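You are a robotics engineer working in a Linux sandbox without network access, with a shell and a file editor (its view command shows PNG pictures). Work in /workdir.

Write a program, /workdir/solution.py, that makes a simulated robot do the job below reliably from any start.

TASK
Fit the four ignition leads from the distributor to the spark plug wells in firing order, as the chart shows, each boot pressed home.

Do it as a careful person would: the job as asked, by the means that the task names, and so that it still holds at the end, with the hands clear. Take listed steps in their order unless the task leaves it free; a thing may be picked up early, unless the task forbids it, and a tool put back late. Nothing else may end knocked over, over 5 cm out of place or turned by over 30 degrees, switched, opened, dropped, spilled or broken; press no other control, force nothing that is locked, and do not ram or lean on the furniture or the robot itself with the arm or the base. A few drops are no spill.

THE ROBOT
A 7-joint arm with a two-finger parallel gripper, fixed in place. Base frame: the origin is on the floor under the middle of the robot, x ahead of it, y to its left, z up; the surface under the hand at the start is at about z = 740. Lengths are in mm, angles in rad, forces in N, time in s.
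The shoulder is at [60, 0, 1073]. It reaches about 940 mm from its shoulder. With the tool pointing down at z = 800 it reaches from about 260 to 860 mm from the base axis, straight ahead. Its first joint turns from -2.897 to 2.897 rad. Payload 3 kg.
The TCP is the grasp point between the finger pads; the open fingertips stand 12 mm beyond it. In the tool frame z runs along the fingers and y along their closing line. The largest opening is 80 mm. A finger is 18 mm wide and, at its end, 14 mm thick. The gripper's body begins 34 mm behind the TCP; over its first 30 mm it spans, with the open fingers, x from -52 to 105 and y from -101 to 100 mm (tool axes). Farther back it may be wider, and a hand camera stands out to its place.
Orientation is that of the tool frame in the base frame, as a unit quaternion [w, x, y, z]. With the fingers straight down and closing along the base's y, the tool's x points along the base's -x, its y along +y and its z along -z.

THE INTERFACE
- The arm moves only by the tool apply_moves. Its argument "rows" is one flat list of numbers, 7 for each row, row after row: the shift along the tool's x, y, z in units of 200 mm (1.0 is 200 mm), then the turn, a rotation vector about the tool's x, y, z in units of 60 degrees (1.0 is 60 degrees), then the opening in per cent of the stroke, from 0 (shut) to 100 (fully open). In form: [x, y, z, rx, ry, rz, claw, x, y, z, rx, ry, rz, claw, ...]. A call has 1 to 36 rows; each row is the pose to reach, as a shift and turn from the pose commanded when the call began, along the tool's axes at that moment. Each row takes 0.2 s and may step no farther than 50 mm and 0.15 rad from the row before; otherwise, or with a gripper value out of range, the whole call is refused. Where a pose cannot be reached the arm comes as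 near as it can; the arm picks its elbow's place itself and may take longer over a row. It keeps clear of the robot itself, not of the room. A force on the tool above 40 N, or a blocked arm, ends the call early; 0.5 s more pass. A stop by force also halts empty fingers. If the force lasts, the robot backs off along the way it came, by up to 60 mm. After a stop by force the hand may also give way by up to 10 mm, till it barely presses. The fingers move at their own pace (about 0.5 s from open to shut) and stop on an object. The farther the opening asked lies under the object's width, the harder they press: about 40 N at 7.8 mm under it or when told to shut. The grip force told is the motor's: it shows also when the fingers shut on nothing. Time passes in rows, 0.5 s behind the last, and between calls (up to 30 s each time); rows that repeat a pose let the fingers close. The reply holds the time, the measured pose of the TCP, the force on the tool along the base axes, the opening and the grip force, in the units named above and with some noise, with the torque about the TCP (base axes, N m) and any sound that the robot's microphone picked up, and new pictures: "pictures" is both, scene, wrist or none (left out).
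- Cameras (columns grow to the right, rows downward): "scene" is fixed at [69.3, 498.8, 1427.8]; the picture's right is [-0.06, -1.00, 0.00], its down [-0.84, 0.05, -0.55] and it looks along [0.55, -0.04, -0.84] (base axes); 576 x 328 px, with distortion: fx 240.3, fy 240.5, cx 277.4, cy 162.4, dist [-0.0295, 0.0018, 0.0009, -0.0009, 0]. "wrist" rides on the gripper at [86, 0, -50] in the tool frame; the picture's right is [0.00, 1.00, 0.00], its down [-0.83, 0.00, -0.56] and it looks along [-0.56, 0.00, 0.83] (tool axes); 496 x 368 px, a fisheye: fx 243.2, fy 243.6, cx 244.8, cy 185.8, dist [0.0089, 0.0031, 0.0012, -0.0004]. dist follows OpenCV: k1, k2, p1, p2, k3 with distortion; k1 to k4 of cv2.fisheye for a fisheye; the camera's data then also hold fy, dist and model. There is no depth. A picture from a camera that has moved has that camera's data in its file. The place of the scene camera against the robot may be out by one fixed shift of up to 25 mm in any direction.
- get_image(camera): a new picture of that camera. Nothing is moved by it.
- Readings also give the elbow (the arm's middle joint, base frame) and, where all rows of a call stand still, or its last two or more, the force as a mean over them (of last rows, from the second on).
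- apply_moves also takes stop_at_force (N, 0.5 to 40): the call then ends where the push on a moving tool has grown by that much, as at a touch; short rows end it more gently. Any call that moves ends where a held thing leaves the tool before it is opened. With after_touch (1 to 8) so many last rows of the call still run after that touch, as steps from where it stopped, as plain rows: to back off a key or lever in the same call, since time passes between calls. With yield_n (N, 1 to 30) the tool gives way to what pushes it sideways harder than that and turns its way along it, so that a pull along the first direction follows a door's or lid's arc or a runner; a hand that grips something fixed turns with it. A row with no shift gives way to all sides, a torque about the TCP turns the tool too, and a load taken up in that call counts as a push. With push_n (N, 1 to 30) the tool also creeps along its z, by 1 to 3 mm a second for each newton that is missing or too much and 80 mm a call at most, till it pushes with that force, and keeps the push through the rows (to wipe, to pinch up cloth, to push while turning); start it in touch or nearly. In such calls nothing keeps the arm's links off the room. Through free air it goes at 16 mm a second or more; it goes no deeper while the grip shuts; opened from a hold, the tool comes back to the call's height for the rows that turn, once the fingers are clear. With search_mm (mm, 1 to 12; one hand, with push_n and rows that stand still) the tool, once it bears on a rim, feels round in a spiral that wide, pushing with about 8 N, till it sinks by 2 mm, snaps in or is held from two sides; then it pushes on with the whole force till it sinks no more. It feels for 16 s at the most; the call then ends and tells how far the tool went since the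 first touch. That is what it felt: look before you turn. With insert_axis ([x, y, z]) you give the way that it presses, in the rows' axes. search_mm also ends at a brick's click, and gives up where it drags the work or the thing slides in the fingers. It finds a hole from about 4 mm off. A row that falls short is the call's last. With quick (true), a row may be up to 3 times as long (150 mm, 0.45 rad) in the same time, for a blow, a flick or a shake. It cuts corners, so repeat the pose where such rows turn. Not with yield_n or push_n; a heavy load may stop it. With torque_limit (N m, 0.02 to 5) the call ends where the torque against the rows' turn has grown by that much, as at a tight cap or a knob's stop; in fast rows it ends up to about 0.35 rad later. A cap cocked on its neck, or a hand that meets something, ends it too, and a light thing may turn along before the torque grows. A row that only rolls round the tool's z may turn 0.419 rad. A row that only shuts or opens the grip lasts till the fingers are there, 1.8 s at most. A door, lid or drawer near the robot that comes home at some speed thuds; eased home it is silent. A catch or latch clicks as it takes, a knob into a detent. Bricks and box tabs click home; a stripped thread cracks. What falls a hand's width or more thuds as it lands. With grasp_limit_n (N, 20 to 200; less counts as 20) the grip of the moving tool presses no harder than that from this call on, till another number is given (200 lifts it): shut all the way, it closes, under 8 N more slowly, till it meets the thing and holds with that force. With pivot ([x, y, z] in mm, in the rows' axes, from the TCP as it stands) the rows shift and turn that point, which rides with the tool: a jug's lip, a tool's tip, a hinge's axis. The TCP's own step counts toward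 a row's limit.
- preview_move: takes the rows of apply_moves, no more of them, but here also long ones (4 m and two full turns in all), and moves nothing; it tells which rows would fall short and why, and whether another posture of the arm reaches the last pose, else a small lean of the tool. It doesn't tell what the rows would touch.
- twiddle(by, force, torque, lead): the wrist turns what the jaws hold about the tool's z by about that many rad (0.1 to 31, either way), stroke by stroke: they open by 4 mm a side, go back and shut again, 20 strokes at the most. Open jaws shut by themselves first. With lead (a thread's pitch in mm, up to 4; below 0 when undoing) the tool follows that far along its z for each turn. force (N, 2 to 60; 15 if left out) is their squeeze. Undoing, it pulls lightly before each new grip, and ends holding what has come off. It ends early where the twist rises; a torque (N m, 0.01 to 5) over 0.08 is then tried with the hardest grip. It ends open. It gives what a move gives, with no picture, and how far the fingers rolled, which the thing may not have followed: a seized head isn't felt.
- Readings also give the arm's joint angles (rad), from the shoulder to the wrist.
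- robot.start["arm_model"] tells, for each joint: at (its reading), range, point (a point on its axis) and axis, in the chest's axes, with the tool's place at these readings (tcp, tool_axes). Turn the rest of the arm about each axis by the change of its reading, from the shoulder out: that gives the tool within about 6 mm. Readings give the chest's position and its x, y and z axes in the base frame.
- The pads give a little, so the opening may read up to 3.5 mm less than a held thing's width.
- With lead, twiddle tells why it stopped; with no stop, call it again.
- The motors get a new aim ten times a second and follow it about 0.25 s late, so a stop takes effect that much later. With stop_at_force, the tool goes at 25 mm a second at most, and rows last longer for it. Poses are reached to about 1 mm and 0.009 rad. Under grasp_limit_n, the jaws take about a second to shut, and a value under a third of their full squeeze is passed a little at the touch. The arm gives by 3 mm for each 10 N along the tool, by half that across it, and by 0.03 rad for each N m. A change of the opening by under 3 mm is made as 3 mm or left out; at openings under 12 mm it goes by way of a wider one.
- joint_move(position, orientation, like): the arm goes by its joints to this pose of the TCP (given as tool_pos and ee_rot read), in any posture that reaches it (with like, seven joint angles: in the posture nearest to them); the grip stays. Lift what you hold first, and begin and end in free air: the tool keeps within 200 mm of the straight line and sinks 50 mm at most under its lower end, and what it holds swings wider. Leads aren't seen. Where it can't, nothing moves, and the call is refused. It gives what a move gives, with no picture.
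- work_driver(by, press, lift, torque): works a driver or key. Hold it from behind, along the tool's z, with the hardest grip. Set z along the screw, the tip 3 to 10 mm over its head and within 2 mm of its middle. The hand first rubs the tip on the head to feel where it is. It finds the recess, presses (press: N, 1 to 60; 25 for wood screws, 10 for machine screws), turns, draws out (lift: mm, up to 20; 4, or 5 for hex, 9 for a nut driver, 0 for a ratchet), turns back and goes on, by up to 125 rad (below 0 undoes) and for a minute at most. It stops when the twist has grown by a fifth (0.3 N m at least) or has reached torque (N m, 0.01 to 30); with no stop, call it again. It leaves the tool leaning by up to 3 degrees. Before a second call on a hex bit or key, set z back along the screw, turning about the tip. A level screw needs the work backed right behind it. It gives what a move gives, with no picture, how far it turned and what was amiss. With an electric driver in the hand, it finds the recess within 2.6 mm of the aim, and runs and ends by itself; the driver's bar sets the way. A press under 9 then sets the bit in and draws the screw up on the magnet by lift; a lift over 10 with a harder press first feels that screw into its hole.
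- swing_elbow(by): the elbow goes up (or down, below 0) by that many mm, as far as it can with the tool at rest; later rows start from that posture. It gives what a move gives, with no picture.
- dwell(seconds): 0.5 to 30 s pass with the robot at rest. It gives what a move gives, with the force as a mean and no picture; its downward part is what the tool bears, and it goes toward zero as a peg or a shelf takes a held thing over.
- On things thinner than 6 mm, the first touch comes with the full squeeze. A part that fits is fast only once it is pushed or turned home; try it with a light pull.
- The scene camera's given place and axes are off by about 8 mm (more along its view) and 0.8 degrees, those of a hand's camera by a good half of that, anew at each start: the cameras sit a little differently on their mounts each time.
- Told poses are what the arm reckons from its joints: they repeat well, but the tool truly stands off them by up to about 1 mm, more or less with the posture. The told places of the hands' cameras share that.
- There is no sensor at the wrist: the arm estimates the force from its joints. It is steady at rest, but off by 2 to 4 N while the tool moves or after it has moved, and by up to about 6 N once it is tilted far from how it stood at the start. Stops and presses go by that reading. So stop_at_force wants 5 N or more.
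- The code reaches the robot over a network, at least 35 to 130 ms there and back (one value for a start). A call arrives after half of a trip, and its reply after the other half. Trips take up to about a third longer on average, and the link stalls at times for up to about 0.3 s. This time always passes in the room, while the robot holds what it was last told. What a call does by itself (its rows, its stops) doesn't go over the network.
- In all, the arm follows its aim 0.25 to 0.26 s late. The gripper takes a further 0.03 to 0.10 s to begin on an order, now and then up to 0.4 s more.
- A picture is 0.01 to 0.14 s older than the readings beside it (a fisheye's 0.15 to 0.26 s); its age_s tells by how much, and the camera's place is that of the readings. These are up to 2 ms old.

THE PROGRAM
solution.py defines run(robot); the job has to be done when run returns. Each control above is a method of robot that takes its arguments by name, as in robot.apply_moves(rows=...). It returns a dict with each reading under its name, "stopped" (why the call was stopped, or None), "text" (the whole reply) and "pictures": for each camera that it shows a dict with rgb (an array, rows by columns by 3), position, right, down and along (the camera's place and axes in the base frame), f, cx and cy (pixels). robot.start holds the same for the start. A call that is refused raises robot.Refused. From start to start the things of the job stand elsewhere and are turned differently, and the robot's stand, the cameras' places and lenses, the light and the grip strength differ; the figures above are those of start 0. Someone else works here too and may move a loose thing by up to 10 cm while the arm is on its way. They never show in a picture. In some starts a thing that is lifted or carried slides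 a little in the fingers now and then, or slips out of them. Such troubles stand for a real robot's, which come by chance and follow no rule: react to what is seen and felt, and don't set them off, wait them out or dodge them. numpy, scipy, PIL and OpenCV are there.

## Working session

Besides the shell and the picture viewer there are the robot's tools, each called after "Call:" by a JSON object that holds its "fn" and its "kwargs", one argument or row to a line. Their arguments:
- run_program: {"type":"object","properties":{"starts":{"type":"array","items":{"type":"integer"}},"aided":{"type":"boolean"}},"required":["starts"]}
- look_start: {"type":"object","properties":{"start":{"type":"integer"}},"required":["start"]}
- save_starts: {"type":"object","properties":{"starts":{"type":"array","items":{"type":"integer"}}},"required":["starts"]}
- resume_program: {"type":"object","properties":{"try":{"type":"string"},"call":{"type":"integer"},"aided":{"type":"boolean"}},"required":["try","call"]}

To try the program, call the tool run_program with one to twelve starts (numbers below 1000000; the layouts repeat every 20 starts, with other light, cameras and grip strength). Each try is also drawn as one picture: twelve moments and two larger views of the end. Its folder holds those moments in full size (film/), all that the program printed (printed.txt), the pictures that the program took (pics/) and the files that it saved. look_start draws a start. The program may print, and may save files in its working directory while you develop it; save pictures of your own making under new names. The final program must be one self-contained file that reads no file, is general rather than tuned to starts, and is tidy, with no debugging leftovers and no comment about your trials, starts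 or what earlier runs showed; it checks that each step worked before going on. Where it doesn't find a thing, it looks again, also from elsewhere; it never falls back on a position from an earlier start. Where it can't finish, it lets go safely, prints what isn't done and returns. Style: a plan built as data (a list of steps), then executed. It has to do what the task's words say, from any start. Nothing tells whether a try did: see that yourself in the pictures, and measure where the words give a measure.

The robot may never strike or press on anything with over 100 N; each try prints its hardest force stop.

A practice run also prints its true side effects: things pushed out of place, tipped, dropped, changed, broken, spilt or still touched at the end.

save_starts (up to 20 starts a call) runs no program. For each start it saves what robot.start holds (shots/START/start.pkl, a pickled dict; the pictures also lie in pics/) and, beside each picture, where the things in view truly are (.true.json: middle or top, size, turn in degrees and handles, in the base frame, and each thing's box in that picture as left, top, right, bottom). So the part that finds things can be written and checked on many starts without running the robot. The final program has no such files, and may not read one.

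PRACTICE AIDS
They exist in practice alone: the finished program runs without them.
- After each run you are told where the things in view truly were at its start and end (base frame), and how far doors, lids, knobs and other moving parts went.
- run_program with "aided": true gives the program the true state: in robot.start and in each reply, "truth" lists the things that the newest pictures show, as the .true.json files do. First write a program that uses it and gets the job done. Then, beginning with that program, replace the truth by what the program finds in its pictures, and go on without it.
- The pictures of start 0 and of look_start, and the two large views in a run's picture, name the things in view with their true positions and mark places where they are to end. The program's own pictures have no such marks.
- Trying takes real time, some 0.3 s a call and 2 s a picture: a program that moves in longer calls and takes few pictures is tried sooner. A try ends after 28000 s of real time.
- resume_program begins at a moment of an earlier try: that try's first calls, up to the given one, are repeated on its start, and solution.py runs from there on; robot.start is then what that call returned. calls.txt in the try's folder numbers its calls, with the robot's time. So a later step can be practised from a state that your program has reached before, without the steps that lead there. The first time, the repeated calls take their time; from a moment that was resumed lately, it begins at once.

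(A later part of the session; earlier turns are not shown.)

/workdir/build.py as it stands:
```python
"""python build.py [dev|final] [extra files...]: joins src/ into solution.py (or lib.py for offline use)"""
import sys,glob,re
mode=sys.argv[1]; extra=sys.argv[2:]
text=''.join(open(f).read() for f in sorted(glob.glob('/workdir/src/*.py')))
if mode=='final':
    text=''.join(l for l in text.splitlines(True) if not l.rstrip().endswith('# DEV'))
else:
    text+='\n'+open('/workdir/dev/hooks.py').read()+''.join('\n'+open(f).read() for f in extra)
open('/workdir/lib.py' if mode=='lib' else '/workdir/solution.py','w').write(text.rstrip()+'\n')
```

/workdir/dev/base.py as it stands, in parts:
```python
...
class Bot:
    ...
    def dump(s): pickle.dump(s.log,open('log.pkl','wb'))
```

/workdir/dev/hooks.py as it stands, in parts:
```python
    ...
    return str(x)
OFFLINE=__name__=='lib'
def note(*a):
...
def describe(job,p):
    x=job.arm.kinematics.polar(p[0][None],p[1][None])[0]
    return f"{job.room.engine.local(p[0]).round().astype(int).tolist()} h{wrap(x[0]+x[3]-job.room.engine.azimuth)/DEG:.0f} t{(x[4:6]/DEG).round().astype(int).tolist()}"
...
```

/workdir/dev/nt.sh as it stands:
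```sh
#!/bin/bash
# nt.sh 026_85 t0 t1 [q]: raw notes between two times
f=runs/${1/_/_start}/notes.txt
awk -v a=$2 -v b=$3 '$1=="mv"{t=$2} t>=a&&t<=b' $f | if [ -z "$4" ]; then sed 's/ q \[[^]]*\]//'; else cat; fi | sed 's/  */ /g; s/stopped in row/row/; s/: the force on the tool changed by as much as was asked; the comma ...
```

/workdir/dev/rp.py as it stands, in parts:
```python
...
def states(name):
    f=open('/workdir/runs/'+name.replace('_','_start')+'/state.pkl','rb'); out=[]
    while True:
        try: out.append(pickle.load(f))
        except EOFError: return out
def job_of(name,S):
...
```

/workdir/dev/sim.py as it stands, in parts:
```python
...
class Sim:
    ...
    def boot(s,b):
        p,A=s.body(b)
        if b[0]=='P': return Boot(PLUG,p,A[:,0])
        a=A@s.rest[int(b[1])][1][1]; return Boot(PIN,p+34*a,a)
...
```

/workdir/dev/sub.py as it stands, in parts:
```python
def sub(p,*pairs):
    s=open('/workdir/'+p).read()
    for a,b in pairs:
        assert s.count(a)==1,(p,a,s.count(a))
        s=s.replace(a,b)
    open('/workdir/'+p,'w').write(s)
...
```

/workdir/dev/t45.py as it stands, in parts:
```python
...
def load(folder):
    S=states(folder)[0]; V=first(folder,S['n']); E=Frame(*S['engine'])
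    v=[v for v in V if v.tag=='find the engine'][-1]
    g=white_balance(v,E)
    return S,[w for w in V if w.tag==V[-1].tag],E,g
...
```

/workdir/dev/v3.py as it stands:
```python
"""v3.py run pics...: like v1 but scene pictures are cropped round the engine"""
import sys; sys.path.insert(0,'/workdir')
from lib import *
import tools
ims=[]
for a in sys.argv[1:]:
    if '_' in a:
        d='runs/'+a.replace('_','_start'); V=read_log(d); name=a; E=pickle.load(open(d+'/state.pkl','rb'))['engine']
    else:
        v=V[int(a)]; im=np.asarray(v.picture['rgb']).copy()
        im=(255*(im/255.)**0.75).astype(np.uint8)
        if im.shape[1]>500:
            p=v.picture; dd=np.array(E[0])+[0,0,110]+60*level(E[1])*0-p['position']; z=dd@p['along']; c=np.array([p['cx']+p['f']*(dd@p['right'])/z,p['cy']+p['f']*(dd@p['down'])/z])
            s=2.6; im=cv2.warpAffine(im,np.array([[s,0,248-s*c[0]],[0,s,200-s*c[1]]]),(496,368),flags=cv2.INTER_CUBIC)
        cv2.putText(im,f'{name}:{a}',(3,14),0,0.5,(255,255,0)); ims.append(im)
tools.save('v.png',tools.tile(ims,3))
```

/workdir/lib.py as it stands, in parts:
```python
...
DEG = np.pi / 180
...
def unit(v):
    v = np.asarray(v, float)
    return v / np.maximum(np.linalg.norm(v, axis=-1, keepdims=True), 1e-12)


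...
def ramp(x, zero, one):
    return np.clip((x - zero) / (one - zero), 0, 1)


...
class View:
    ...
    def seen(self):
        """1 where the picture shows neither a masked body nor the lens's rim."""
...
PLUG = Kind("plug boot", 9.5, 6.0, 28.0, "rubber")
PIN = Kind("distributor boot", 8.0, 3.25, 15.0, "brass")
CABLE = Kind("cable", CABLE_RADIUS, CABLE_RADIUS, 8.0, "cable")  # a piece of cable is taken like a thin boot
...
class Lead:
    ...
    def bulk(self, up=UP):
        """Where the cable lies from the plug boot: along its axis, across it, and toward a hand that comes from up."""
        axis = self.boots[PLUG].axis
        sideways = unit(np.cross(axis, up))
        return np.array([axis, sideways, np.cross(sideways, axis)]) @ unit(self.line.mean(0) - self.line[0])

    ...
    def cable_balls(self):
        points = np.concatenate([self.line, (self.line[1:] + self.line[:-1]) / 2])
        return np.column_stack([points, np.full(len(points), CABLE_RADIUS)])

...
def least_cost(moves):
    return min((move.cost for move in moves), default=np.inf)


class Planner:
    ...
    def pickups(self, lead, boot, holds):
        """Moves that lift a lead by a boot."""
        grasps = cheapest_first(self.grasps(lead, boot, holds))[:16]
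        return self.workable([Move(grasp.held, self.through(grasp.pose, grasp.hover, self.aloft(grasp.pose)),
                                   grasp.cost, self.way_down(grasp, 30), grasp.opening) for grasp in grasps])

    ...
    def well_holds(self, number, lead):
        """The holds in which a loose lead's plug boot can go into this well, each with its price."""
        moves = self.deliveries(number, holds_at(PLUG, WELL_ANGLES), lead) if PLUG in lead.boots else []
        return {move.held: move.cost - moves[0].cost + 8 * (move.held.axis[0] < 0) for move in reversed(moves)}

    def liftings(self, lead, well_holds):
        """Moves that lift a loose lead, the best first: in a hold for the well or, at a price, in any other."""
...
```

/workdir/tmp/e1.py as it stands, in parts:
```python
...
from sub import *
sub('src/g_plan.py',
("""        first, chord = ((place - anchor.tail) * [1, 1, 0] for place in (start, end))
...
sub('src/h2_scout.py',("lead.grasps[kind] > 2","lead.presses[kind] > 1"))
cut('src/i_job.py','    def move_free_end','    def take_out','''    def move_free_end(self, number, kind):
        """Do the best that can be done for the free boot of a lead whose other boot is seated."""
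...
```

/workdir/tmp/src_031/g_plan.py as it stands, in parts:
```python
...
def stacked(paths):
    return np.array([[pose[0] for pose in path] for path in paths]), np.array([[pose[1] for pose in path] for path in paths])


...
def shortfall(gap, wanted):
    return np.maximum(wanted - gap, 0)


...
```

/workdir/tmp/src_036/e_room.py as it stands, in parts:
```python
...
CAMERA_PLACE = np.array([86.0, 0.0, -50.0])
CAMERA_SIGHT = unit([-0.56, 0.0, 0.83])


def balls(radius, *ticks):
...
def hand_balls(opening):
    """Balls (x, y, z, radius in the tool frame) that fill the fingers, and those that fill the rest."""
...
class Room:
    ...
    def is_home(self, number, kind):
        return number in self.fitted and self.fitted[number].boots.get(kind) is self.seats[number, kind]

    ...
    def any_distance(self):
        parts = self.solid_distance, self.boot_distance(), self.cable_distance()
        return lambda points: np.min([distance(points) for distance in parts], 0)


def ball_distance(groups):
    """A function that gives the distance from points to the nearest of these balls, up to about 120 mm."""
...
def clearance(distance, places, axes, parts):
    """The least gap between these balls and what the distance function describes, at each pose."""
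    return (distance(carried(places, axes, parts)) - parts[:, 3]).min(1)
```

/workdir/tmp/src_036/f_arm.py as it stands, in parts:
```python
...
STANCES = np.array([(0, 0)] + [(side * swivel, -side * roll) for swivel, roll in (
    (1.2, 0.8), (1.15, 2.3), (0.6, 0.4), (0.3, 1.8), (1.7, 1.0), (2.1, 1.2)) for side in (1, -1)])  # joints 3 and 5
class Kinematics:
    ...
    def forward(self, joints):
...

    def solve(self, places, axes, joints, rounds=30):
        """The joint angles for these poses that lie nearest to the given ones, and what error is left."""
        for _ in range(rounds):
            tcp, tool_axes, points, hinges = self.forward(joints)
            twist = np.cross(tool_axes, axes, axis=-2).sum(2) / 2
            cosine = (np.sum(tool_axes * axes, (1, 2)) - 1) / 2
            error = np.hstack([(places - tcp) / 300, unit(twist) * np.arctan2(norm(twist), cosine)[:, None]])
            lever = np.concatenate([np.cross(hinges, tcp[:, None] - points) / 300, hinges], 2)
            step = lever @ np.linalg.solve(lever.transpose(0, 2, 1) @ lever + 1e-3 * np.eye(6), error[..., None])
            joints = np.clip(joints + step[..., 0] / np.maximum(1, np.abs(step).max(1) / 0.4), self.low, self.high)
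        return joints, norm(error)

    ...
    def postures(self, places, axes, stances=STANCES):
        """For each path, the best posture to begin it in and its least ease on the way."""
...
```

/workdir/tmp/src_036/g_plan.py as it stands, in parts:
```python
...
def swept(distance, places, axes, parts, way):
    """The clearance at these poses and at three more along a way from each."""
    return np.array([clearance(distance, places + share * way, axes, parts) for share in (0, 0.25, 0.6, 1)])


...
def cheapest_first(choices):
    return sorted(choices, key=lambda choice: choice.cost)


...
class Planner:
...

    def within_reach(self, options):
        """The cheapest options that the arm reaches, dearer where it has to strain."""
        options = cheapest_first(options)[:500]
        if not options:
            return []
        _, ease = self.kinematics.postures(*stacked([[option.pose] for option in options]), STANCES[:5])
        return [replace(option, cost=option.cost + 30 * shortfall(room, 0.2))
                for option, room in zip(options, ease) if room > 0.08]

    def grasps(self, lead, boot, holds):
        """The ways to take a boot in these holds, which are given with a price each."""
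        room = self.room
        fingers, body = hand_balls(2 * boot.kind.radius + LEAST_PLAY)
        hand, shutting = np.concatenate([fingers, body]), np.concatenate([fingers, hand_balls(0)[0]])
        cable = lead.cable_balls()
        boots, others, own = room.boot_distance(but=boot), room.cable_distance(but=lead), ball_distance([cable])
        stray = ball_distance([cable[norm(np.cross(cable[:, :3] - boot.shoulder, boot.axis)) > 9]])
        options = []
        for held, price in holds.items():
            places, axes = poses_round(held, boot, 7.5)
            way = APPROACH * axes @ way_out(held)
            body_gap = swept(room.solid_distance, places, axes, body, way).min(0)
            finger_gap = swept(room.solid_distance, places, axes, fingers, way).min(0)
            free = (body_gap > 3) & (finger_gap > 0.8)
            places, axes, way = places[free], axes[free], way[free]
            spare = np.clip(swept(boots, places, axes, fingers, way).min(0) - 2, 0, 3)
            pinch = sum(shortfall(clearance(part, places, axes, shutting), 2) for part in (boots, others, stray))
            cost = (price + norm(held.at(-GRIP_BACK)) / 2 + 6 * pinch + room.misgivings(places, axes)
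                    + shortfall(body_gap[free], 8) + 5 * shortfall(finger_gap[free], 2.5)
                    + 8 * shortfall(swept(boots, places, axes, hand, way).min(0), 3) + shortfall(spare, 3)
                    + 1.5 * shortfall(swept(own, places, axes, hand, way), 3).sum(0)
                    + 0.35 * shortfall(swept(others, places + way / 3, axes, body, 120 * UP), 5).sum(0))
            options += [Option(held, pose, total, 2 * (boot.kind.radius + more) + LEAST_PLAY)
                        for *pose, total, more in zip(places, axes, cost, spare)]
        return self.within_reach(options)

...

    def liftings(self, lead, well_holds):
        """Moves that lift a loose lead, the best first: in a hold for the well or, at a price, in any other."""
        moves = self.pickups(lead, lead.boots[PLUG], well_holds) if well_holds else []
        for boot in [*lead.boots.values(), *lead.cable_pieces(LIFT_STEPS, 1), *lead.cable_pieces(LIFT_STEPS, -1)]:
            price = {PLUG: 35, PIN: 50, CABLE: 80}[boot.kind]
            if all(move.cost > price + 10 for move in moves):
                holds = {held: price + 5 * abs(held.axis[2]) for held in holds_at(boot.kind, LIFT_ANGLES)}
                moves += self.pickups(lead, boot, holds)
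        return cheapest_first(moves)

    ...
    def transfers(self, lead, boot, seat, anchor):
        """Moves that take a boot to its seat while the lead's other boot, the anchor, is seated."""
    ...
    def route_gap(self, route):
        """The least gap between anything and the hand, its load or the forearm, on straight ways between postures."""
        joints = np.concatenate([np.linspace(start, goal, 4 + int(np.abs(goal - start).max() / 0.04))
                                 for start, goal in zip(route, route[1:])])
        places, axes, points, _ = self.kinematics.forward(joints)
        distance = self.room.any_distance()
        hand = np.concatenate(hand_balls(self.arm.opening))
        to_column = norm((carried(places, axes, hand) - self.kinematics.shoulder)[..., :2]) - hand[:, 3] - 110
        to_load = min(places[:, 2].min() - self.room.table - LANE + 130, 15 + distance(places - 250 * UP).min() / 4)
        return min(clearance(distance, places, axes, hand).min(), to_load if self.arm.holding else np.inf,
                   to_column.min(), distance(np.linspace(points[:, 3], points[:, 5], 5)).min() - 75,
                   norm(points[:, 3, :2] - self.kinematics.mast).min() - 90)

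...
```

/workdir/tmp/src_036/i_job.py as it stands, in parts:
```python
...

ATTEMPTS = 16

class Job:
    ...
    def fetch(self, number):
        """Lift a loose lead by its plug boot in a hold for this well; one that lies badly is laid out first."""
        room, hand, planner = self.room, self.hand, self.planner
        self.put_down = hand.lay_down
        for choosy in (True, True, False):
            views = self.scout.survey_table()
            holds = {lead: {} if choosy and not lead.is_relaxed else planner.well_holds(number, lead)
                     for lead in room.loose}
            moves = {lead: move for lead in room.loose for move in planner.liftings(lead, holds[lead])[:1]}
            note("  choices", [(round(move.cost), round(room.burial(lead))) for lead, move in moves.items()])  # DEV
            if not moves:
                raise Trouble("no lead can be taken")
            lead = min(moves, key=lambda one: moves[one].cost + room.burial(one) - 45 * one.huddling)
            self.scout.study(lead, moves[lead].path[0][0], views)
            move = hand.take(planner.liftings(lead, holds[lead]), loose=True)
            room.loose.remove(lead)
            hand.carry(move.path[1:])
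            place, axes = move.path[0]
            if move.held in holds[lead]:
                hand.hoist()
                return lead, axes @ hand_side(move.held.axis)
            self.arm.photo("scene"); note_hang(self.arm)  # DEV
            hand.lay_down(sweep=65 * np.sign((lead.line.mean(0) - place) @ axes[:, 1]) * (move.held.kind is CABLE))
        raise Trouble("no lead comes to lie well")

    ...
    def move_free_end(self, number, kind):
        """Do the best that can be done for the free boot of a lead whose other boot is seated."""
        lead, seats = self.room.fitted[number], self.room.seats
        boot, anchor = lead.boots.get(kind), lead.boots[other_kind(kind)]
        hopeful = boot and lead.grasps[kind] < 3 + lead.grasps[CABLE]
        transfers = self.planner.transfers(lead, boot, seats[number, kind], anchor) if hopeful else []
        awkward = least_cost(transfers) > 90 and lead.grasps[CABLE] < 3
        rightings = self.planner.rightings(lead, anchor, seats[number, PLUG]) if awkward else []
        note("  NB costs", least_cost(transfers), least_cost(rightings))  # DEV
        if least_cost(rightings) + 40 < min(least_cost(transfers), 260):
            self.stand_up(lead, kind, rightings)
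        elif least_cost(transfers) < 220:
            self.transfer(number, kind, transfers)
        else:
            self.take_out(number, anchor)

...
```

```bash
cd /workdir && dev/nt.sh 036_160 290 322 | cut -c1-150 | tail -12; dev/nt.sh 029_120 250 282 | cut -c1-150 | tail -9; python dev/v3.py 036_160 30 31 32 029_120 30 31 32
```

```text
 press [-0.54 -1.3 6.6 ] 0 [ 0.6 0.5 -3.6]
 mv 299.60 [261.5 447.5 818.1] err [-0.45 -1.85 8.1 ] F [-1.9 -6.5 19.2] w 17.80 HEARD snap
 press [-0.43 -0.77 -1.89] 1 [-1.9 -6.5 19.2]
 mv 300.40 [260.6 444.4 830. ] err [ 0.38 1.3 -3.94] F [ 0.3 -4.3 9.8] w 17.80 
 mv 302.20 [261. 445.7 826.1] err [0. 0. 0.] F [1.5 0.8 1.3] w 26.90 
preview would fall short: row 9, 10, 11, 12, 13 (row 9: joint 5, 6 at its end (1 is at the shoulder); short by 14.0 mm and 0.07 rad; another posture o
 mv 313.90 [ 253.2 417.4 1114.8] err [ -1.1 0.8 -32.6] F [ 0.8 0.9 -0.7] w 26.90 
 mv 315.80 [ 253.2 417.4 1114.8] err [ 0.3 0.4 -0.52] F [ 1.5 1. -0.6] w 26.90 
STEP seat the first lead's distributor boot 0 315.80
 mv 318.50 [ 430.9 452.3 1103.5] err [-0.14 -0.67 -0.22] F [-0.7 0.6 0.7] w 26.90 
 mv 320.10 [ 430.8 451.6 1103.3] err [0. 0. 0.] F [-0.8 0.7 0.9] w 80.10 
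 pic 31 wrist
 mv 253.40 [262.3 446. 848.1] err [ 0.2 0.1 -0.1] F [3.8 3.4 0.7] w 17.80 
 mv 260.90 [262.4 446.1 819. ] err [-0.28 -0.41 9.98] F [-0.3 0.5 0.5] w 17.80 row 34 touch HEARD snap
 press [-0.49 0.75 0. ] 1 [-0.3 0.5 0.5]
 mv 262.40 [262.1 445.7 829. ] err [0. 0. 0.] F [-0. 0.4 0.4] w 27.80 
 mv 276.60 [ 254.8 417.1 1114.5] err [ 0.48 0.03 -0.2 ] F [ 0.6 -1.1 1.7] w 27.80 
STEP seat the first lead's distributor boot 0 276.60
 mv 279.40 [ 431.5 451.8 1103.2] err [ 0.16 0.33 -0.4 ] F [ 1.6 -0.9 3.4] w 27.80 
 mv 281.10 [ 431.7 452.1 1102.8] err [-0.1 0. 0.1] F [ 1.5 -0.8 3.4] w 80.00 
 pic 31 wrist
```

View /workdir/tmp/v.png

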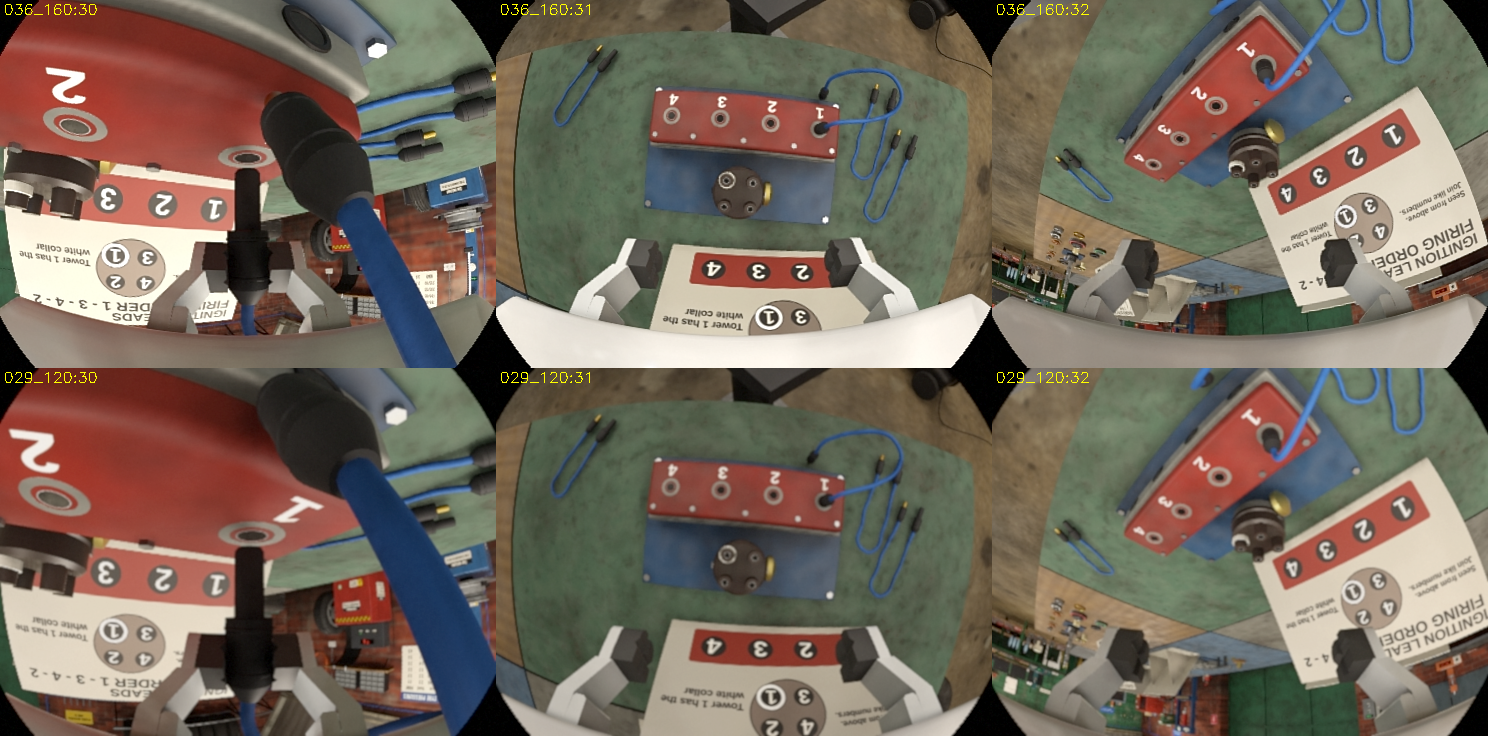

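```bash
cd /workdir && cat dev/l6.py | head -50; sed -n '/^class Lead/,/^def arch/p' src/d_leads.py
```

```text
import sys,glob,re,pickle,numpy as np
from common import *
for d in sorted(x for a in sys.argv[2:] for x in glob.glob(f'/workdir/runs/{a}_start*')):
    o=[]; on=False; m=None
    for l in open(d+'/notes.txt'):
        s=l.strip()
        if s.startswith('STEP'): on=sys.argv[1] in s; D='distr' in s
        if not on: continue
        if s.startswith('move'): m=re.match(r'move cost (\d+)\S+ alpha (\S+) \[.*?\] (\[.*?\]) h(\S+).*-> (\[.*?\]) h(\S+)',s)
        if s.startswith('landing'): o.append(f'P c{m[1]} a{m[2]} h{m[6]}')
        if D and s.startswith('truth held'): o.append(f'D c{m[1]} a{m[2]} {m[3]} h{m[4]}>h{m[6]}')
    S=states(d); E=Frame(*S[0]['engine']); C=E.local(S[0]['chart'][0]); k=['first','second','third','fourth'].index(sys.argv[1])
    W=[x for x in S if x['tag']=='watch' and len(x['leads'])>k and abs(E.local(x['leads'][k][0].get('distributor boot',[np.zeros(3)])[0])[2]-26.4)<2]
    top=E.local(W[0]['leads'][k][1][22]).round() if W else None
    print(d[-12:].replace('start',''),'base',E.local(np.array([60,0,0]))[:2].round(),'chart',C[:2].round(),' | '.join(o),'mid',top)
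class Lead:
    """A lead's boots by their kind, as far as they were seen, and its cable's centre line from the first of them."""
    boots: dict
    line: np.ndarray = None
    votes: np.ndarray = None  # how clearly the cable shows on each step of that line
    grasps: Counter = field(default_factory=Counter)  # how often each part was taken on the engine to move it
    presses: Counter = field(default_factory=Counter)  # and how often to press it once more

    @property
    def support(self):
        """How well the line follows a cable from boot to boot, without gaps or kinks."""
        kinks = np.sum(np.diff(self.line, 2, axis=0) ** 2) / TRACE_STEP ** 2
        gap = sum(norm(end - boot.tail) for end, boot in zip(self.line[[0, -1]], self.boots.values()))
        return (self.votes.mean() + self.votes.min()) / 2 - kinks / 15 - gap / 100

    @property
    def side(self):
        """1 if the cable runs off to the left of the plug boot, seen from its tip and from above, else -1."""
        plug = self.boots.get(PLUG) or self.boots[PIN]
        return 1 if np.cross(plug.axis, plug.shoulder - self.line[-4:].mean(0))[2] > 0 else -1

    @property
    def is_relaxed(self):
        """Whether the lead lies in the shape in which it will hang, with its boots side by side."""
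        if len(self.boots) < 2:
            return False
        plug, pin = self.boots[PLUG], self.boots[PIN]
        outward, gap = self.side * unit(np.cross(plug.axis, UP)), pin.tail - plug.tail
        splay = np.arctan2(pin.axis @ outward, pin.axis @ plug.axis)
        return gap @ outward > 20 and -33 < gap @ plug.axis < 18 and -15 * DEG < splay < 36 * DEG

    @property
    def huddling(self):
        """How surely (0 to 1) the boots will hang close together: they do if the loop bends toward the plug boot."""
        return ramp(self.side * self.bulk()[1], 0.15, 0) if self.is_relaxed else 0

    def bulk(self, up=UP):
        """Where the cable lies from the plug boot: along its axis, across it, and toward a hand that comes from up."""
        axis = self.boots[PLUG].axis
        sideways = unit(np.cross(axis, up))
        return np.array([axis, sideways, np.cross(sideways, axis)]) @ unit(self.line.mean(0) - self.line[0])

    def cable_pieces(self, steps, way):
        """The clearly seen pieces of cable so many steps from the line's start (way 1) or end (-1), facing it."""
        line, votes = self.line[::way], self.votes[::way]
        return [Boot(CABLE, line[step], unit(line[step] - line[step + 4]))
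                for step in steps if votes[step:step + 4].mean() > 0.55]

    def lies_under(self, other):
        """Whether the other lead crosses over this one."""
        apart = other.balls()[:, None] - self.balls()
        crossing = norm(apart[..., :2]) < 6
        return crossing.any() and apart[crossing, 2].mean() > 0

    def cable_balls(self):
        points = np.concatenate([self.line, (self.line[1:] + self.line[:-1]) / 2])
        return np.column_stack([points, np.full(len(points), CABLE_RADIUS)])

    def balls(self):
        return np.concatenate([self.cable_balls()] + [boot.balls() for boot in self.boots.values()])


def boot_of(kind, row):
    return Boot(kind, row[:3] + 12 * unit(row[3:]), unit(row[3:]))


def standing_at(kind, spot):
    """A boot that stands upright on its tip."""
    return Boot(kind, spot + kind.tip_length * UP, -UP)


def arch(first, second):
```

```bash
cd /workdir && cat dev/common.py; ls dev; grep -l "class Fake\|Job(" dev/*.py
```

```text
import sys; sys.path.insert(0,'/workdir')
from lib import *
import lib,tools,pickle,glob,time
from functools import cache
def states(folder):
    f=open(folder+'/state.pkl','rb'); out=[]
    while True:
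        try: out.append(pickle.load(f))
        except EOFError: return out
def get(name):
    folder='/workdir/runs/'+name.replace('_','_start'); V=read_log(folder); S=states(folder)
    g=white_balance([v for v in V if v.tag=='find the engine'][-1].without([]),Frame(*S[0]['engine']))
    for v in V:
        if v.tool is not None: v.remount(np.append(S[0]['mount'],0)[:7]); v.picture['rgb']=np.clip(v.picture['rgb']*g+.5,0,255).astype(np.uint8)
    return V,S,Frame(*S[0]['engine'])
def quiet(): lib.note=lambda *a:None
def truth_of(views,boot):
    T=[t for v in views if v.truth for t in v.truth if ('spark' if boot.kind is PLUG else 'distributor') in t['name']]
    c=boot.at(-3 if boot.kind is PLUG else -9.5); t=min(T,key=lambda t:norm(c-t['centre']))
    return c-t['centre'],t
def draw(view,boots,scale=4,size=60,gamma=0.6,lines=()):
    c=view.project(boots[0].at(-5)); im=np.asarray(view.picture['rgb'])
    M=np.array([[scale,0,scale*(size-c[0])],[0,scale,scale*(size-c[1])]]); o=cv2.warpAffine(im,M,(2*size*scale,)*2,flags=cv2.INTER_CUBIC)
    o=(255*(o/255.)**gamma).astype(np.uint8)
    for b,col in zip(boots,((255,255,0),(0,255,255),(255,0,255),(0,255,0))*4):
        P,_,u=outline(b,view)
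        for p in view.project(P[u>0])@M[:,:2].T+M[:,2]: cv2.circle(o,tuple(np.round(p).astype(int)),1,col,-1)
    for l in lines:
        for p in view.project(l)@M[:,:2].T+M[:,2]: cv2.circle(o,tuple(np.round(p).astype(int)),1,(255,255,255),-1)
    return o
MUJOCO_LOG.TXT
arch.py
b1.py
b2.py
b3.py
b4.py
ba0.py
base.py
col.py
common.py
data.py
e1.py
e2.py
e3.py
e4.py
e5.py
e6.py
e7.py
e8.py
fa.py
fb.py
fe.py
feas.py
gp.py
h1.py
h2.py
h3.py
h4.py
h_job_old.txt
hand.py
hang.pkl
hangdata.py
hooks.py
kin0.py
l4.py
l5.py
l6.py
land.py
land2.py
lands.py
lay.py
layouts.pkl
mkres.py
n.sh
nt.sh
p1.py
p2.py
p3.py
p4.py
rod.py
rp.py
s.py
sg.py
shapes.py
sim.py
so.py
st.py
sub.py
sv.py
t1.py
t10.py
t2.py
t20.py
t21.py
t22.py
t23.py
t24.py
t25.py
t26.py
t27.py
t28.py
t29.py
t3.py
t30.py
t31.py
t32.py
t33.py
t34.py
t35.py
t36.py
t4.py
t40.py
t41.py
t42.py
t43.py
t44.py
t45.py
t46.py
t47.py
t5.py
t6.py
t7.py
t8.py
t9.py
tops.py
tr.py
ts.py
v1.py
v2.py
v3.py
x1.py
x_lay.py
x_mast.py
x_p1.py
x_press.py
x_ref.py
x_res.py
x_sab.py
x_see.py
yaw.py
zs.py
dev/p1.py
dev/rp.py
dev/sim.py
dev/t35.py
dev/x_lay.py
dev/x_res.py
dev/x_see.py
```

```bash
cd /workdir && cat dev/rp.py
```

```text
"""replay: a Job with the room as it was at the last state before picture n"""
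import sys; sys.path.insert(0,'/workdir')
from lib import *
import lib
class R:
    Refused=RuntimeError
def states(name):
    f=open('/workdir/runs/'+name.replace('_','_start')+'/state.pkl','rb'); out=[]
    while True:
        try: out.append(pickle.load(f))
        except EOFError: return out
def job_of(name,S):
    r=R(); r.start=pickle.load(open(f"/workdir/shots/{int(name.split('_')[1])%20}/start.pkl",'rb'))
    job=Job(r); room=job.room
    room.place(Frame(*S['engine']),Frame(*S['chart'])); room.sockets=room.engine.world(np.concatenate([WELLS,TOWERS]))
    for n,t in enumerate(range(4)):
        room.seats[n,PLUG]=Boot(PLUG,room.sockets[(1,3,4,2)[t]-1],-UP); room.seats[n,PIN]=Boot(PIN,room.sockets[4+t],-UP)
    for B,line in S['leads']:
        lead=Lead({k:Boot(k,*B[k.name]) for nm in B for k in(PLUG,PIN) if k.name==nm},line); num=None
        for k,b in list(lead.boots.items()):
            for n in range(4):
                if norm(room.seats[n,k].shoulder-b.shoulder)<2.5: lead.boots[k]=room.seats[n,k]; num=n
        if num is None: room.loose.append(lead)
        else: room.fitted[num]=lead
    return job
if __name__=='__main__':
    import glob
    lib.note=lambda *a:None
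    for d in sorted(x for r in sys.argv[1:] for x in glob.glob(f'/workdir/runs/{r}_start*')):
        name=d.split('/')[-1].replace('_start','_')
        for S in states(name):
            if S['tag']!='watch': continue
            job=job_of(name,S); room=job.room
            for n,lead in room.fitted.items():
                for k in (PLUG,PIN):
                    if room.is_home(n,k): continue
                    b=lead.boots.get(k)
                    if b is None: print(name,S['n'],n,k.name,'unseen'); continue
                    if b.tip[2]>room.engine.origin[2]-5 and b.axis[2]<-0.8: continue
                    M=job.planner.transfers(lead,b,room.seats[n,k],lead.boots[other_kind(k)])
                    print(name,S['n'],n,k.name[:4],room.engine.local(b.tip).round(),(b.axis@room.engine.axes).round(1),[(round(m.cost),round(np.arctan2(m.held.axis[0],m.held.axis[2])/DEG)) for m in M[:1]],flush=True)
```

```bash
cd /workdir && cat > dev/k1.py <<'E'
from rp import *
lib.note=lambda *a:None
name=sys.argv[1]; num=int(sys.argv[2])
for S in states(name):
    if S['tag']!='loose' or not int(sys.argv[3])<=S['n']<=int(sys.argv[4]): continue
    job=job_of(name,S); room=job.room; P=job.planner
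    for lead in room.loose:
        if lead.line[:,2].min()>room.table+30: continue
        H=P.well_holds(num,lead)
        M=P.pickups(lead,lead.boots[PLUG],H) if H else []
        print(S['n'],len(lead.boots),lead.is_relaxed,lead.side,'bulk',lead.bulk().round(2) if PLUG in lead.boots else '','holds',len(H),[round(v) for v in H.values()],'pick',round(min(least_cost(M),999)),'other',round(min(999,least_cost(P.liftings(lead,{})))),flush=True)
E
cd dev; (python k1.py 036_169 3 220 999 > ../tmp/a.txt &  python k1.py 029_121 3 70 122 > ../tmp/b.txt; wait; cat ../tmp/a.txt; echo; cat ../tmp/b.txt); cd ..; python dev/s.py 029 121 | tail -1 | cut -c1-300
```

```text
4P@836 c88a-125 c23a-125 c92a90 c2a90 c92a90 c3a90 !no lead comes to lie well | 4P.1@1095 c4a40 c13a40 d1 p1 | 4D@1196 f freeerr4 c70a50 !fingers did not close on distributor boot alone SNAG | 4D.1@1273 f T115/R6 c7a50 prev c6a50 !boot is not home yet | 4D.2@1382 f T120/R4 c7a50 prev prev prev prev Traceback (most recent call last):
  File "/workdir/dev/k1.py", line 11, in <module>
    print(S['n'],len(lead.boots),lead.is_relaxed,lead.side,'bulk',lead.bulk().round(2) if PLUG in lead.boots else '','holds',len(H),[round(v) for v in H.values()],'pick',round(min(least_cost(M),999)),'other',round(min(999,least_cost(P.liftings(lead,{})))),flush=True)
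                                                                                                                                                                                                                                         ~~~~~~~~~~^^^^^^^^^
  File "/workdir/lib.py", line 1517, in liftings
    for boot in [*lead.boots.values(), *lead.cable_pieces(LIFT_STEPS, 1), *lead.cable_pieces(LIFT_STEPS, -1)]:
                                        ~~~~~~~~~~~~~~~~~^^^^^^^^^^^^^^^
  File "/workdir/lib.py", line 563, in cable_pieces
    line, votes = self.line[::way], self.votes[::way]
                                    ~~~~~~~~~~^^^^^^^
TypeError: 'NoneType' object is not subscriptable
Traceback (most recent call last):
  File "/workdir/dev/k1.py", line 11, in <module>
    print(S['n'],len(lead.boots),lead.is_relaxed,lead.side,'bulk',lead.bulk().round(2) if PLUG in lead.boots else '','holds',len(H),[round(v) for v in H.values()],'pick',round(min(least_cost(M),999)),'other',round(min(999,least_cost(P.liftings(lead,{})))),flush=True)
                                                                                                                                                                                                                                         ~~~~~~~~~~^^^^^^^^^
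  File "/workdir/lib.py", line 1517, in liftings
    for boot in [*lead.boots.values(), *lead.cable_pieces(LIFT_STEPS, 1), *lead.cable_pieces(LIFT_STEPS, -1)]:
                                        ~~~~~~~~~~~~~~~~~^^^^^^^^^^^^^^^
  File "/workdir/lib.py", line 563, in cable_pieces
    line, votes = self.line[::way], self.votes[::way]
                                    ~~~~~~~~~~^^^^^^^
TypeError: 'NoneType' object is not subscriptable
```

```bash
cd /workdir && sed -i 's/if k.name==nm},line); num=None/if k.name==nm},line,np.ones(len(line)-1)); num=None/' dev/rp.py; cd dev; (python k1.py 036_169 3 220 999 > ../tmp/a.txt 2>&1 &  python k1.py 029_121 3 70 122 > ../tmp/b.txt 2>&1; wait; tail -25 ../tmp/a.txt | cut -c1-200; echo; tail ../tmp/b.txt| cut -c1-200)
```

```text
291 2 False -1 bulk [ 0.37 -0.48  0.79] holds 7 [8, 25, 9, 26, 36, 33, 21] pick 999 other 54
301 2 False 1 bulk [ 0.24 -0.97 -0.04] holds 1 [0] pick 999 other 42
301 2 False -1 bulk [ 0.24 -0.81  0.53] holds 6 [8, 20, 9, 19, 21, 20] pick 96 other 54
311 2 False 1 bulk [ 0.24 -0.97 -0.04] holds 1 [0] pick 999 other 42
311 2 False -1 bulk [ 0.85 -0.48  0.22] holds 2 [2, 0] pick 999 other 54
320 2 False 1 bulk [ 0.24 -0.97 -0.04] holds 1 [0] pick 999 other 42
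320 2 False -1 bulk [ 0.5  -0.46  0.73] holds 5 [8, 9, 30, 29, 17] pick 79 other 54
330 2 False 1 bulk [ 0.24 -0.97 -0.04] holds 1 [0] pick 999 other 42
330 2 False -1 bulk [ 0.59 -0.52  0.62] holds 4 [8, 9, 35, 16] pick 87 other 54
340 2 False 1 bulk [ 0.24 -0.97 -0.04] holds 1 [0] pick 999 other 42
340 2 False -1 bulk [ 0.55 -0.5   0.66] holds 4 [8, 9, 29, 17] pick 91 other 54
352 2 False 1 bulk [ 0.24 -0.97 -0.04] holds 1 [0] pick 999 other 42
352 2 False -1 bulk [ 0.54 -0.46  0.7 ] holds 3 [8, 9, 17] pick 90 other 54
363 2 False 1 bulk [ 0.24 -0.97 -0.04] holds 1 [0] pick 999 other 42
363 2 False -1 bulk [ 0.13 -0.82  0.56] holds 6 [8, 19, 9, 19, 12, 12] pick 98 other 87
372 2 False 1 bulk [ 0.24 -0.97 -0.04] holds 1 [0] pick 999 other 48
372 2 False 1 bulk [-0.9  -0.43  0.07] holds 6 [33, 0, 39, 0, 3, 7] pick 60 other 87
381 2 False 1 bulk [ 0.24 -0.97 -0.04] holds 1 [0] pick 999 other 42
381 1 False -1 bulk [-0.06 -0.88  0.47] holds 6 [9, 1, 11, 0, 7, 8] pick 999 other 98
381 1 False 1 bulk  holds 0 [] pick 999 other 51
391 2 False 1 bulk [ 0.24 -0.97 -0.04] holds 1 [0] pick 999 other 42
391 1 False -1 bulk [ 0.21 -0.85  0.48] holds 5 [8, 16, 17, 16, 13] pick 94 other 109
391 1 False 1 bulk  holds 0 [] pick 999 other 61
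401 2 False 1 bulk [ 0.24 -0.97 -0.04] holds 1 [0] pick 999 other 42
401 2 False -1 bulk [ 0.2  -0.86  0.47] holds 4 [3, 4, 0, 5] pick 68 other 61

83 2 True -1 bulk [-0.96 -0.27 -0.01] holds 7 [8, 5, 5, 8, 8, 10, 17] pick 90 other 87
92 2 True -1 bulk [-0.96 -0.28 -0.06] holds 7 [8, 5, 5, 13, 8, 10, 17] pick 108 other 88
101 2 False -1 bulk [-0.93 -0.37  0.07] holds 7 [8, 5, 5, 9, 8, 10, 17] pick 202 other 89
112 2 True -1 bulk [-0.92 -0.39 -0.05] holds 7 [8, 5, 5, 10, 8, 10, 17] pick 8 other 39
```

```bash
cd /workdir && python - <<'E'
import sys
sys.path.insert(0,'/workdir/dev')
from sub import *
sub('src/g_plan.py',
('''    def within_reach(self, options):
        """The cheapest options that the arm reaches, dearer where it has to strain."""
        options = cheapest_first(options)[:500]
        if not options:
            return []
        _, ease = self.kinematics.postures(*stacked([[option.pose] for option in options]), STANCES[:5])
        return [replace(option, cost=option.cost + 30 * shortfall(room, 0.2))
                for option, room in zip(options, ease) if room > 0.08]
''','''    def within_reach(self, options, shunned=None):
        """The cheapest options that the arm reaches, dearer where it strains or its forearm nears what is shunned."""
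        options = cheapest_first(options)[:500]
        if not options:
            return []
        joints, ease = self.kinematics.postures(*stacked([[option.pose] for option in options]), STANCES[:5])
        prices = 30 * shortfall(ease, 0.2)
        if shunned:
            prices += shortfall(shunned(self.kinematics.forearm(joints)).min(0), FOREARM_RADIUS + 17)
        return [replace(option, cost=option.cost + price)
                for option, price, room in zip(options, prices, ease) if room > 0.08]
'''),
('''                    + 1.5 * shortfall(swept(own, places, axes, hand, way), 3).sum(0)
''','''                    + 1.5 * shortfall(swept(own, places, axes, hand, way), 3).sum(0)
                    + 6 * ramp(clearance(own, places, axes, body), 7, 0)
'''),
('''                        for *pose, total, more in zip(places, axes, cost, spare)]
        return self.within_reach(options)''','''                        for *pose, total, more in zip(places, axes, cost, spare)]
        return self.within_reach(options, shunned=own)'''),
('''        places, axes, points, _ = self.kinematics.forward(joints)
        distance = self.room.any_distance()''','''        places, axes, points, _ = self.kinematics.forward(joints)
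        distance = self.room.any_distance()'''),
('''to_column.min(), distance(np.linspace(points[:, 3], points[:, 5], 5)).min() - 75,''','''to_column.min(), distance(self.kinematics.forearm(joints)).min() - FOREARM_RADIUS,'''),
('''    def liftings(self, lead, well_holds):''','''    def liftings(self, lead, well_holds, surcharge):'''),
('''            price = {PLUG: 35, PIN: 50, CABLE: 80}[boot.kind]
''','''            price = {PLUG: 35, PIN: 50, CABLE: 80}[boot.kind] + surcharge
'''))
sub('src/e_room.py',('''CAMERA_SIGHT = unit([-0.56, 0.0, 0.83])
''','''CAMERA_SIGHT = unit([-0.56, 0.0, 0.83])
FOREARM_RADIUS = 75.0
'''))
sub('src/f_arm.py',('''    def solve(self, places''','''    def forearm(self, joints):
        """Points from the elbow to the wrist, for each of these postures."""
        points = self.forward(joints)[2]
        return np.linspace(points[:, 3], points[:, 5], 12)

    def solve(self, places'''))
sub('src/i_job.py',('ATTEMPTS = 16','ATTEMPTS = 24'),
('''        for choosy in (True, True, False):
''','''        for choosy, surcharge in ((True, 0), (True, 0), (False, 50)):
'''),
('''planner.liftings(lead, holds[lead])[:1]}''','''planner.liftings(lead, holds[lead], surcharge)[:1]}'''),
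('''planner.liftings(lead, holds[lead]), loose=True)''','''planner.liftings(lead, holds[lead], surcharge), loose=True)'''),
('''        if least_cost(rightings) + 40 < min(least_cost(transfers), 260):''','''        if 2 * least_cost(rightings) + 50 + 30 * lead.grasps[CABLE] < min(least_cost(transfers), 240):'''))
E
python build.py lib; cp -r src tmp/src_new; python - <<'E'
import subprocess,shutil,glob
# old library for comparison
import os
os.chdir('/workdir')
parts=[open(f).read() for f in sorted(glob.glob('tmp/src_036/*.py'))]+[open('dev/hooks.py').read().replace("OFFLINE=__name__=='lib'","OFFLINE=True")]
open('tmp/oldlib.py','w').write('\n'.join(parts))
E
cat > dev/k2.py <<'E'
"""k2.py old|new runs: best transfer at each first look at a free boot"""
import sys
if sys.argv[1]=='old':
    sys.path.insert(0,'/workdir/tmp'); import oldlib; sys.modules['lib']=oldlib
from rp import *
import glob
lib.note=lambda *a:None
out={}
for d in sorted(x for r in sys.argv[2:] for x in glob.glob(f'/workdir/runs/{r}_start*')):
    name=d.split('/')[-1].replace('_start','_'); seen=set()
    for S in states(name):
        if S['tag']!='watch': continue
        job=job_of(name,S); room=job.room; n=len(room.fitted)-1
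        if n in seen or n not in room.fitted or not room.is_home(n,PLUG) or room.is_home(n,PIN) or PIN not in room.fitted[n].boots: continue
        seen.add(n); lead=room.fitted[n]
        M=job.planner.transfers(lead,lead.boots[PIN],room.seats[n,PIN],lead.boots[PLUG])
        if M:
            m=M[0]; K=job.arm.kinematics; q=m.joints[None]
            for p,a in m.way_in+m.path[:1]: q,_=K.solve(p[None],a[None],q)
            own=ball_distance([lead.cable_balls()])
            out[name,n]=(round(m.cost),round(np.arctan2(m.held.axis[0],m.held.axis[2])/DEG),describe(job,m.path[0]).split('] ')[1],describe(job,m.path[-1]).split('] ')[1].split()[0],round(own(np.linspace(*K.forward(q)[2][0,[3,5]],20)).min()+3.5),round(clearance(own,p[None],a[None],hand_balls(28)[1])[0]+3.5))
pickle.dump(out,open(f'/workdir/tmp/k2_{sys.argv[1]}.pkl','wb'))
E
cd dev; export OMP_NUM_THREADS=1 OPENBLAS_NUM_THREADS=1; (timeout 570 python k2.py old 036 > ../tmp/a.txt 2>&1 & timeout 570 python k2.py new 036 > ../tmp/b.txt 2>&1; wait; tail -5 ../tmp/a.txt ../tmp/b.txt)
```

```text
tail: option used in invalid context -- 5
```

```bash
cd /workdir && cat tmp/a.txt tmp/b.txt | tail -n 8; cat > dev/k3.py <<'E'
import pickle
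A,B=(pickle.load(open(f'/workdir/tmp/k2_{x}.pkl','rb')) for x in('old','new'))
print(len(A),len(B))
for k in A:
    if A[k][1:4]!=B.get(k,(0,)*6)[1:4]: print(k,*A[k],' => ',*B.get(k,()))
E
python dev/k3.py
```

```text
48 48
('036_160', 0) 41 -60 h151 t[14, 62] h-120 124 13  =>  35 -50 h145 t[13, 51] h-135 124 16
('036_160', 1) 11 50 h123 t[-10, -49] h-143 124 7  =>  13 50 h131 t[-10, -50] h-143 124 12
('036_161', 1) 73 30 h134 t[-5, -31] h-142 120 1  =>  78 50 h148 t[-5, -52] h-82 99 7
('036_163', 1) 45 40 h30 t[2, -34] h-128 124 6  =>  49 40 h23 t[3, -34] h-128 124 7
('036_164', 0) 13 40 h59 t[26, -48] h83 124 7  =>  16 -60 h-79 t[-28, 50] h-75 124 19
('036_164', 1) 84 50 h92 t[-12, -53] h-105 124 5  =>  86 50 h100 t[-12, -54] h-90 124 10
('036_166', 1) 19 50 h124 t[-8, -47] h-135 124 7  =>  21 50 h131 t[-8, -48] h-135 124 12
('036_166', 3) 11 50 h13 t[-5, -43] h112 124 7  =>  13 60 h19 t[-6, -54] h112 124 19
('036_167', 1) 13 50 h109 t[-7, -47] h-128 124 6  =>  15 50 h131 t[-8, -49] h-128 124 10
('036_169', 1) 13 50 h124 t[-9, -49] h-143 124 8  =>  14 50 h131 t[-9, -50] h-135 124 12
('036_172', 0) 5 50 h50 t[-5, -44] h90 124 10  =>  6 50 h43 t[-4, -44] h90 124 10
('036_173', 0) 2 50 h-152 t[-3, -57] h-150 86 6  =>  5 50 h31 t[3, -43] h90 124 15
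('036_174', 1) 52 40 h38 t[2, -35] h-135 124 7  =>  55 40 h46 t[1, -35] h-135 124 7
('036_174', 2) 13 50 h134 t[-2, -56] h120 86 14  =>  15 50 h126 t[-3, -56] h120 96 20
```

```bash
cd /workdir/dev && export OMP_NUM_THREADS=1 OPENBLAS_NUM_THREADS=1; timeout 560 python sim.py n1_ 13 9 2>&1 | tail -n 12 | cut -c1-300; cd ..; rm -rf tmp/src_037; mv tmp/src_new tmp/src_037; python build.py dev; awk 'length>120 && !/# DEV/' src/*.py
```

```text
13 OK |1P c6a40 c5a40 |1D costs5.21inf c5a50 |2P c6a45 c17a45 |2D costs16.03inf c16a50 |3P c4a45 c6a45 |3D costs10.90inf c11a50 |4P c12a-70 c16a-70 |4D costs12.49inf c12a50 (101s)
9 OK |1P c39a90 c20a90 c4a45 c3a45 |1D costs4.81inf c5a50 |2P c6a45 c16a45 |2D costs17.04inf c17a50 |3P c39a90 c4a90 c4a45 c6a45 |3D costs7.21inf c7a50 |4P c39a90 c2a90 c39a90 c1a90 c4a40 c21a40 |4D costs16.29inf c16a50 (152s)
```

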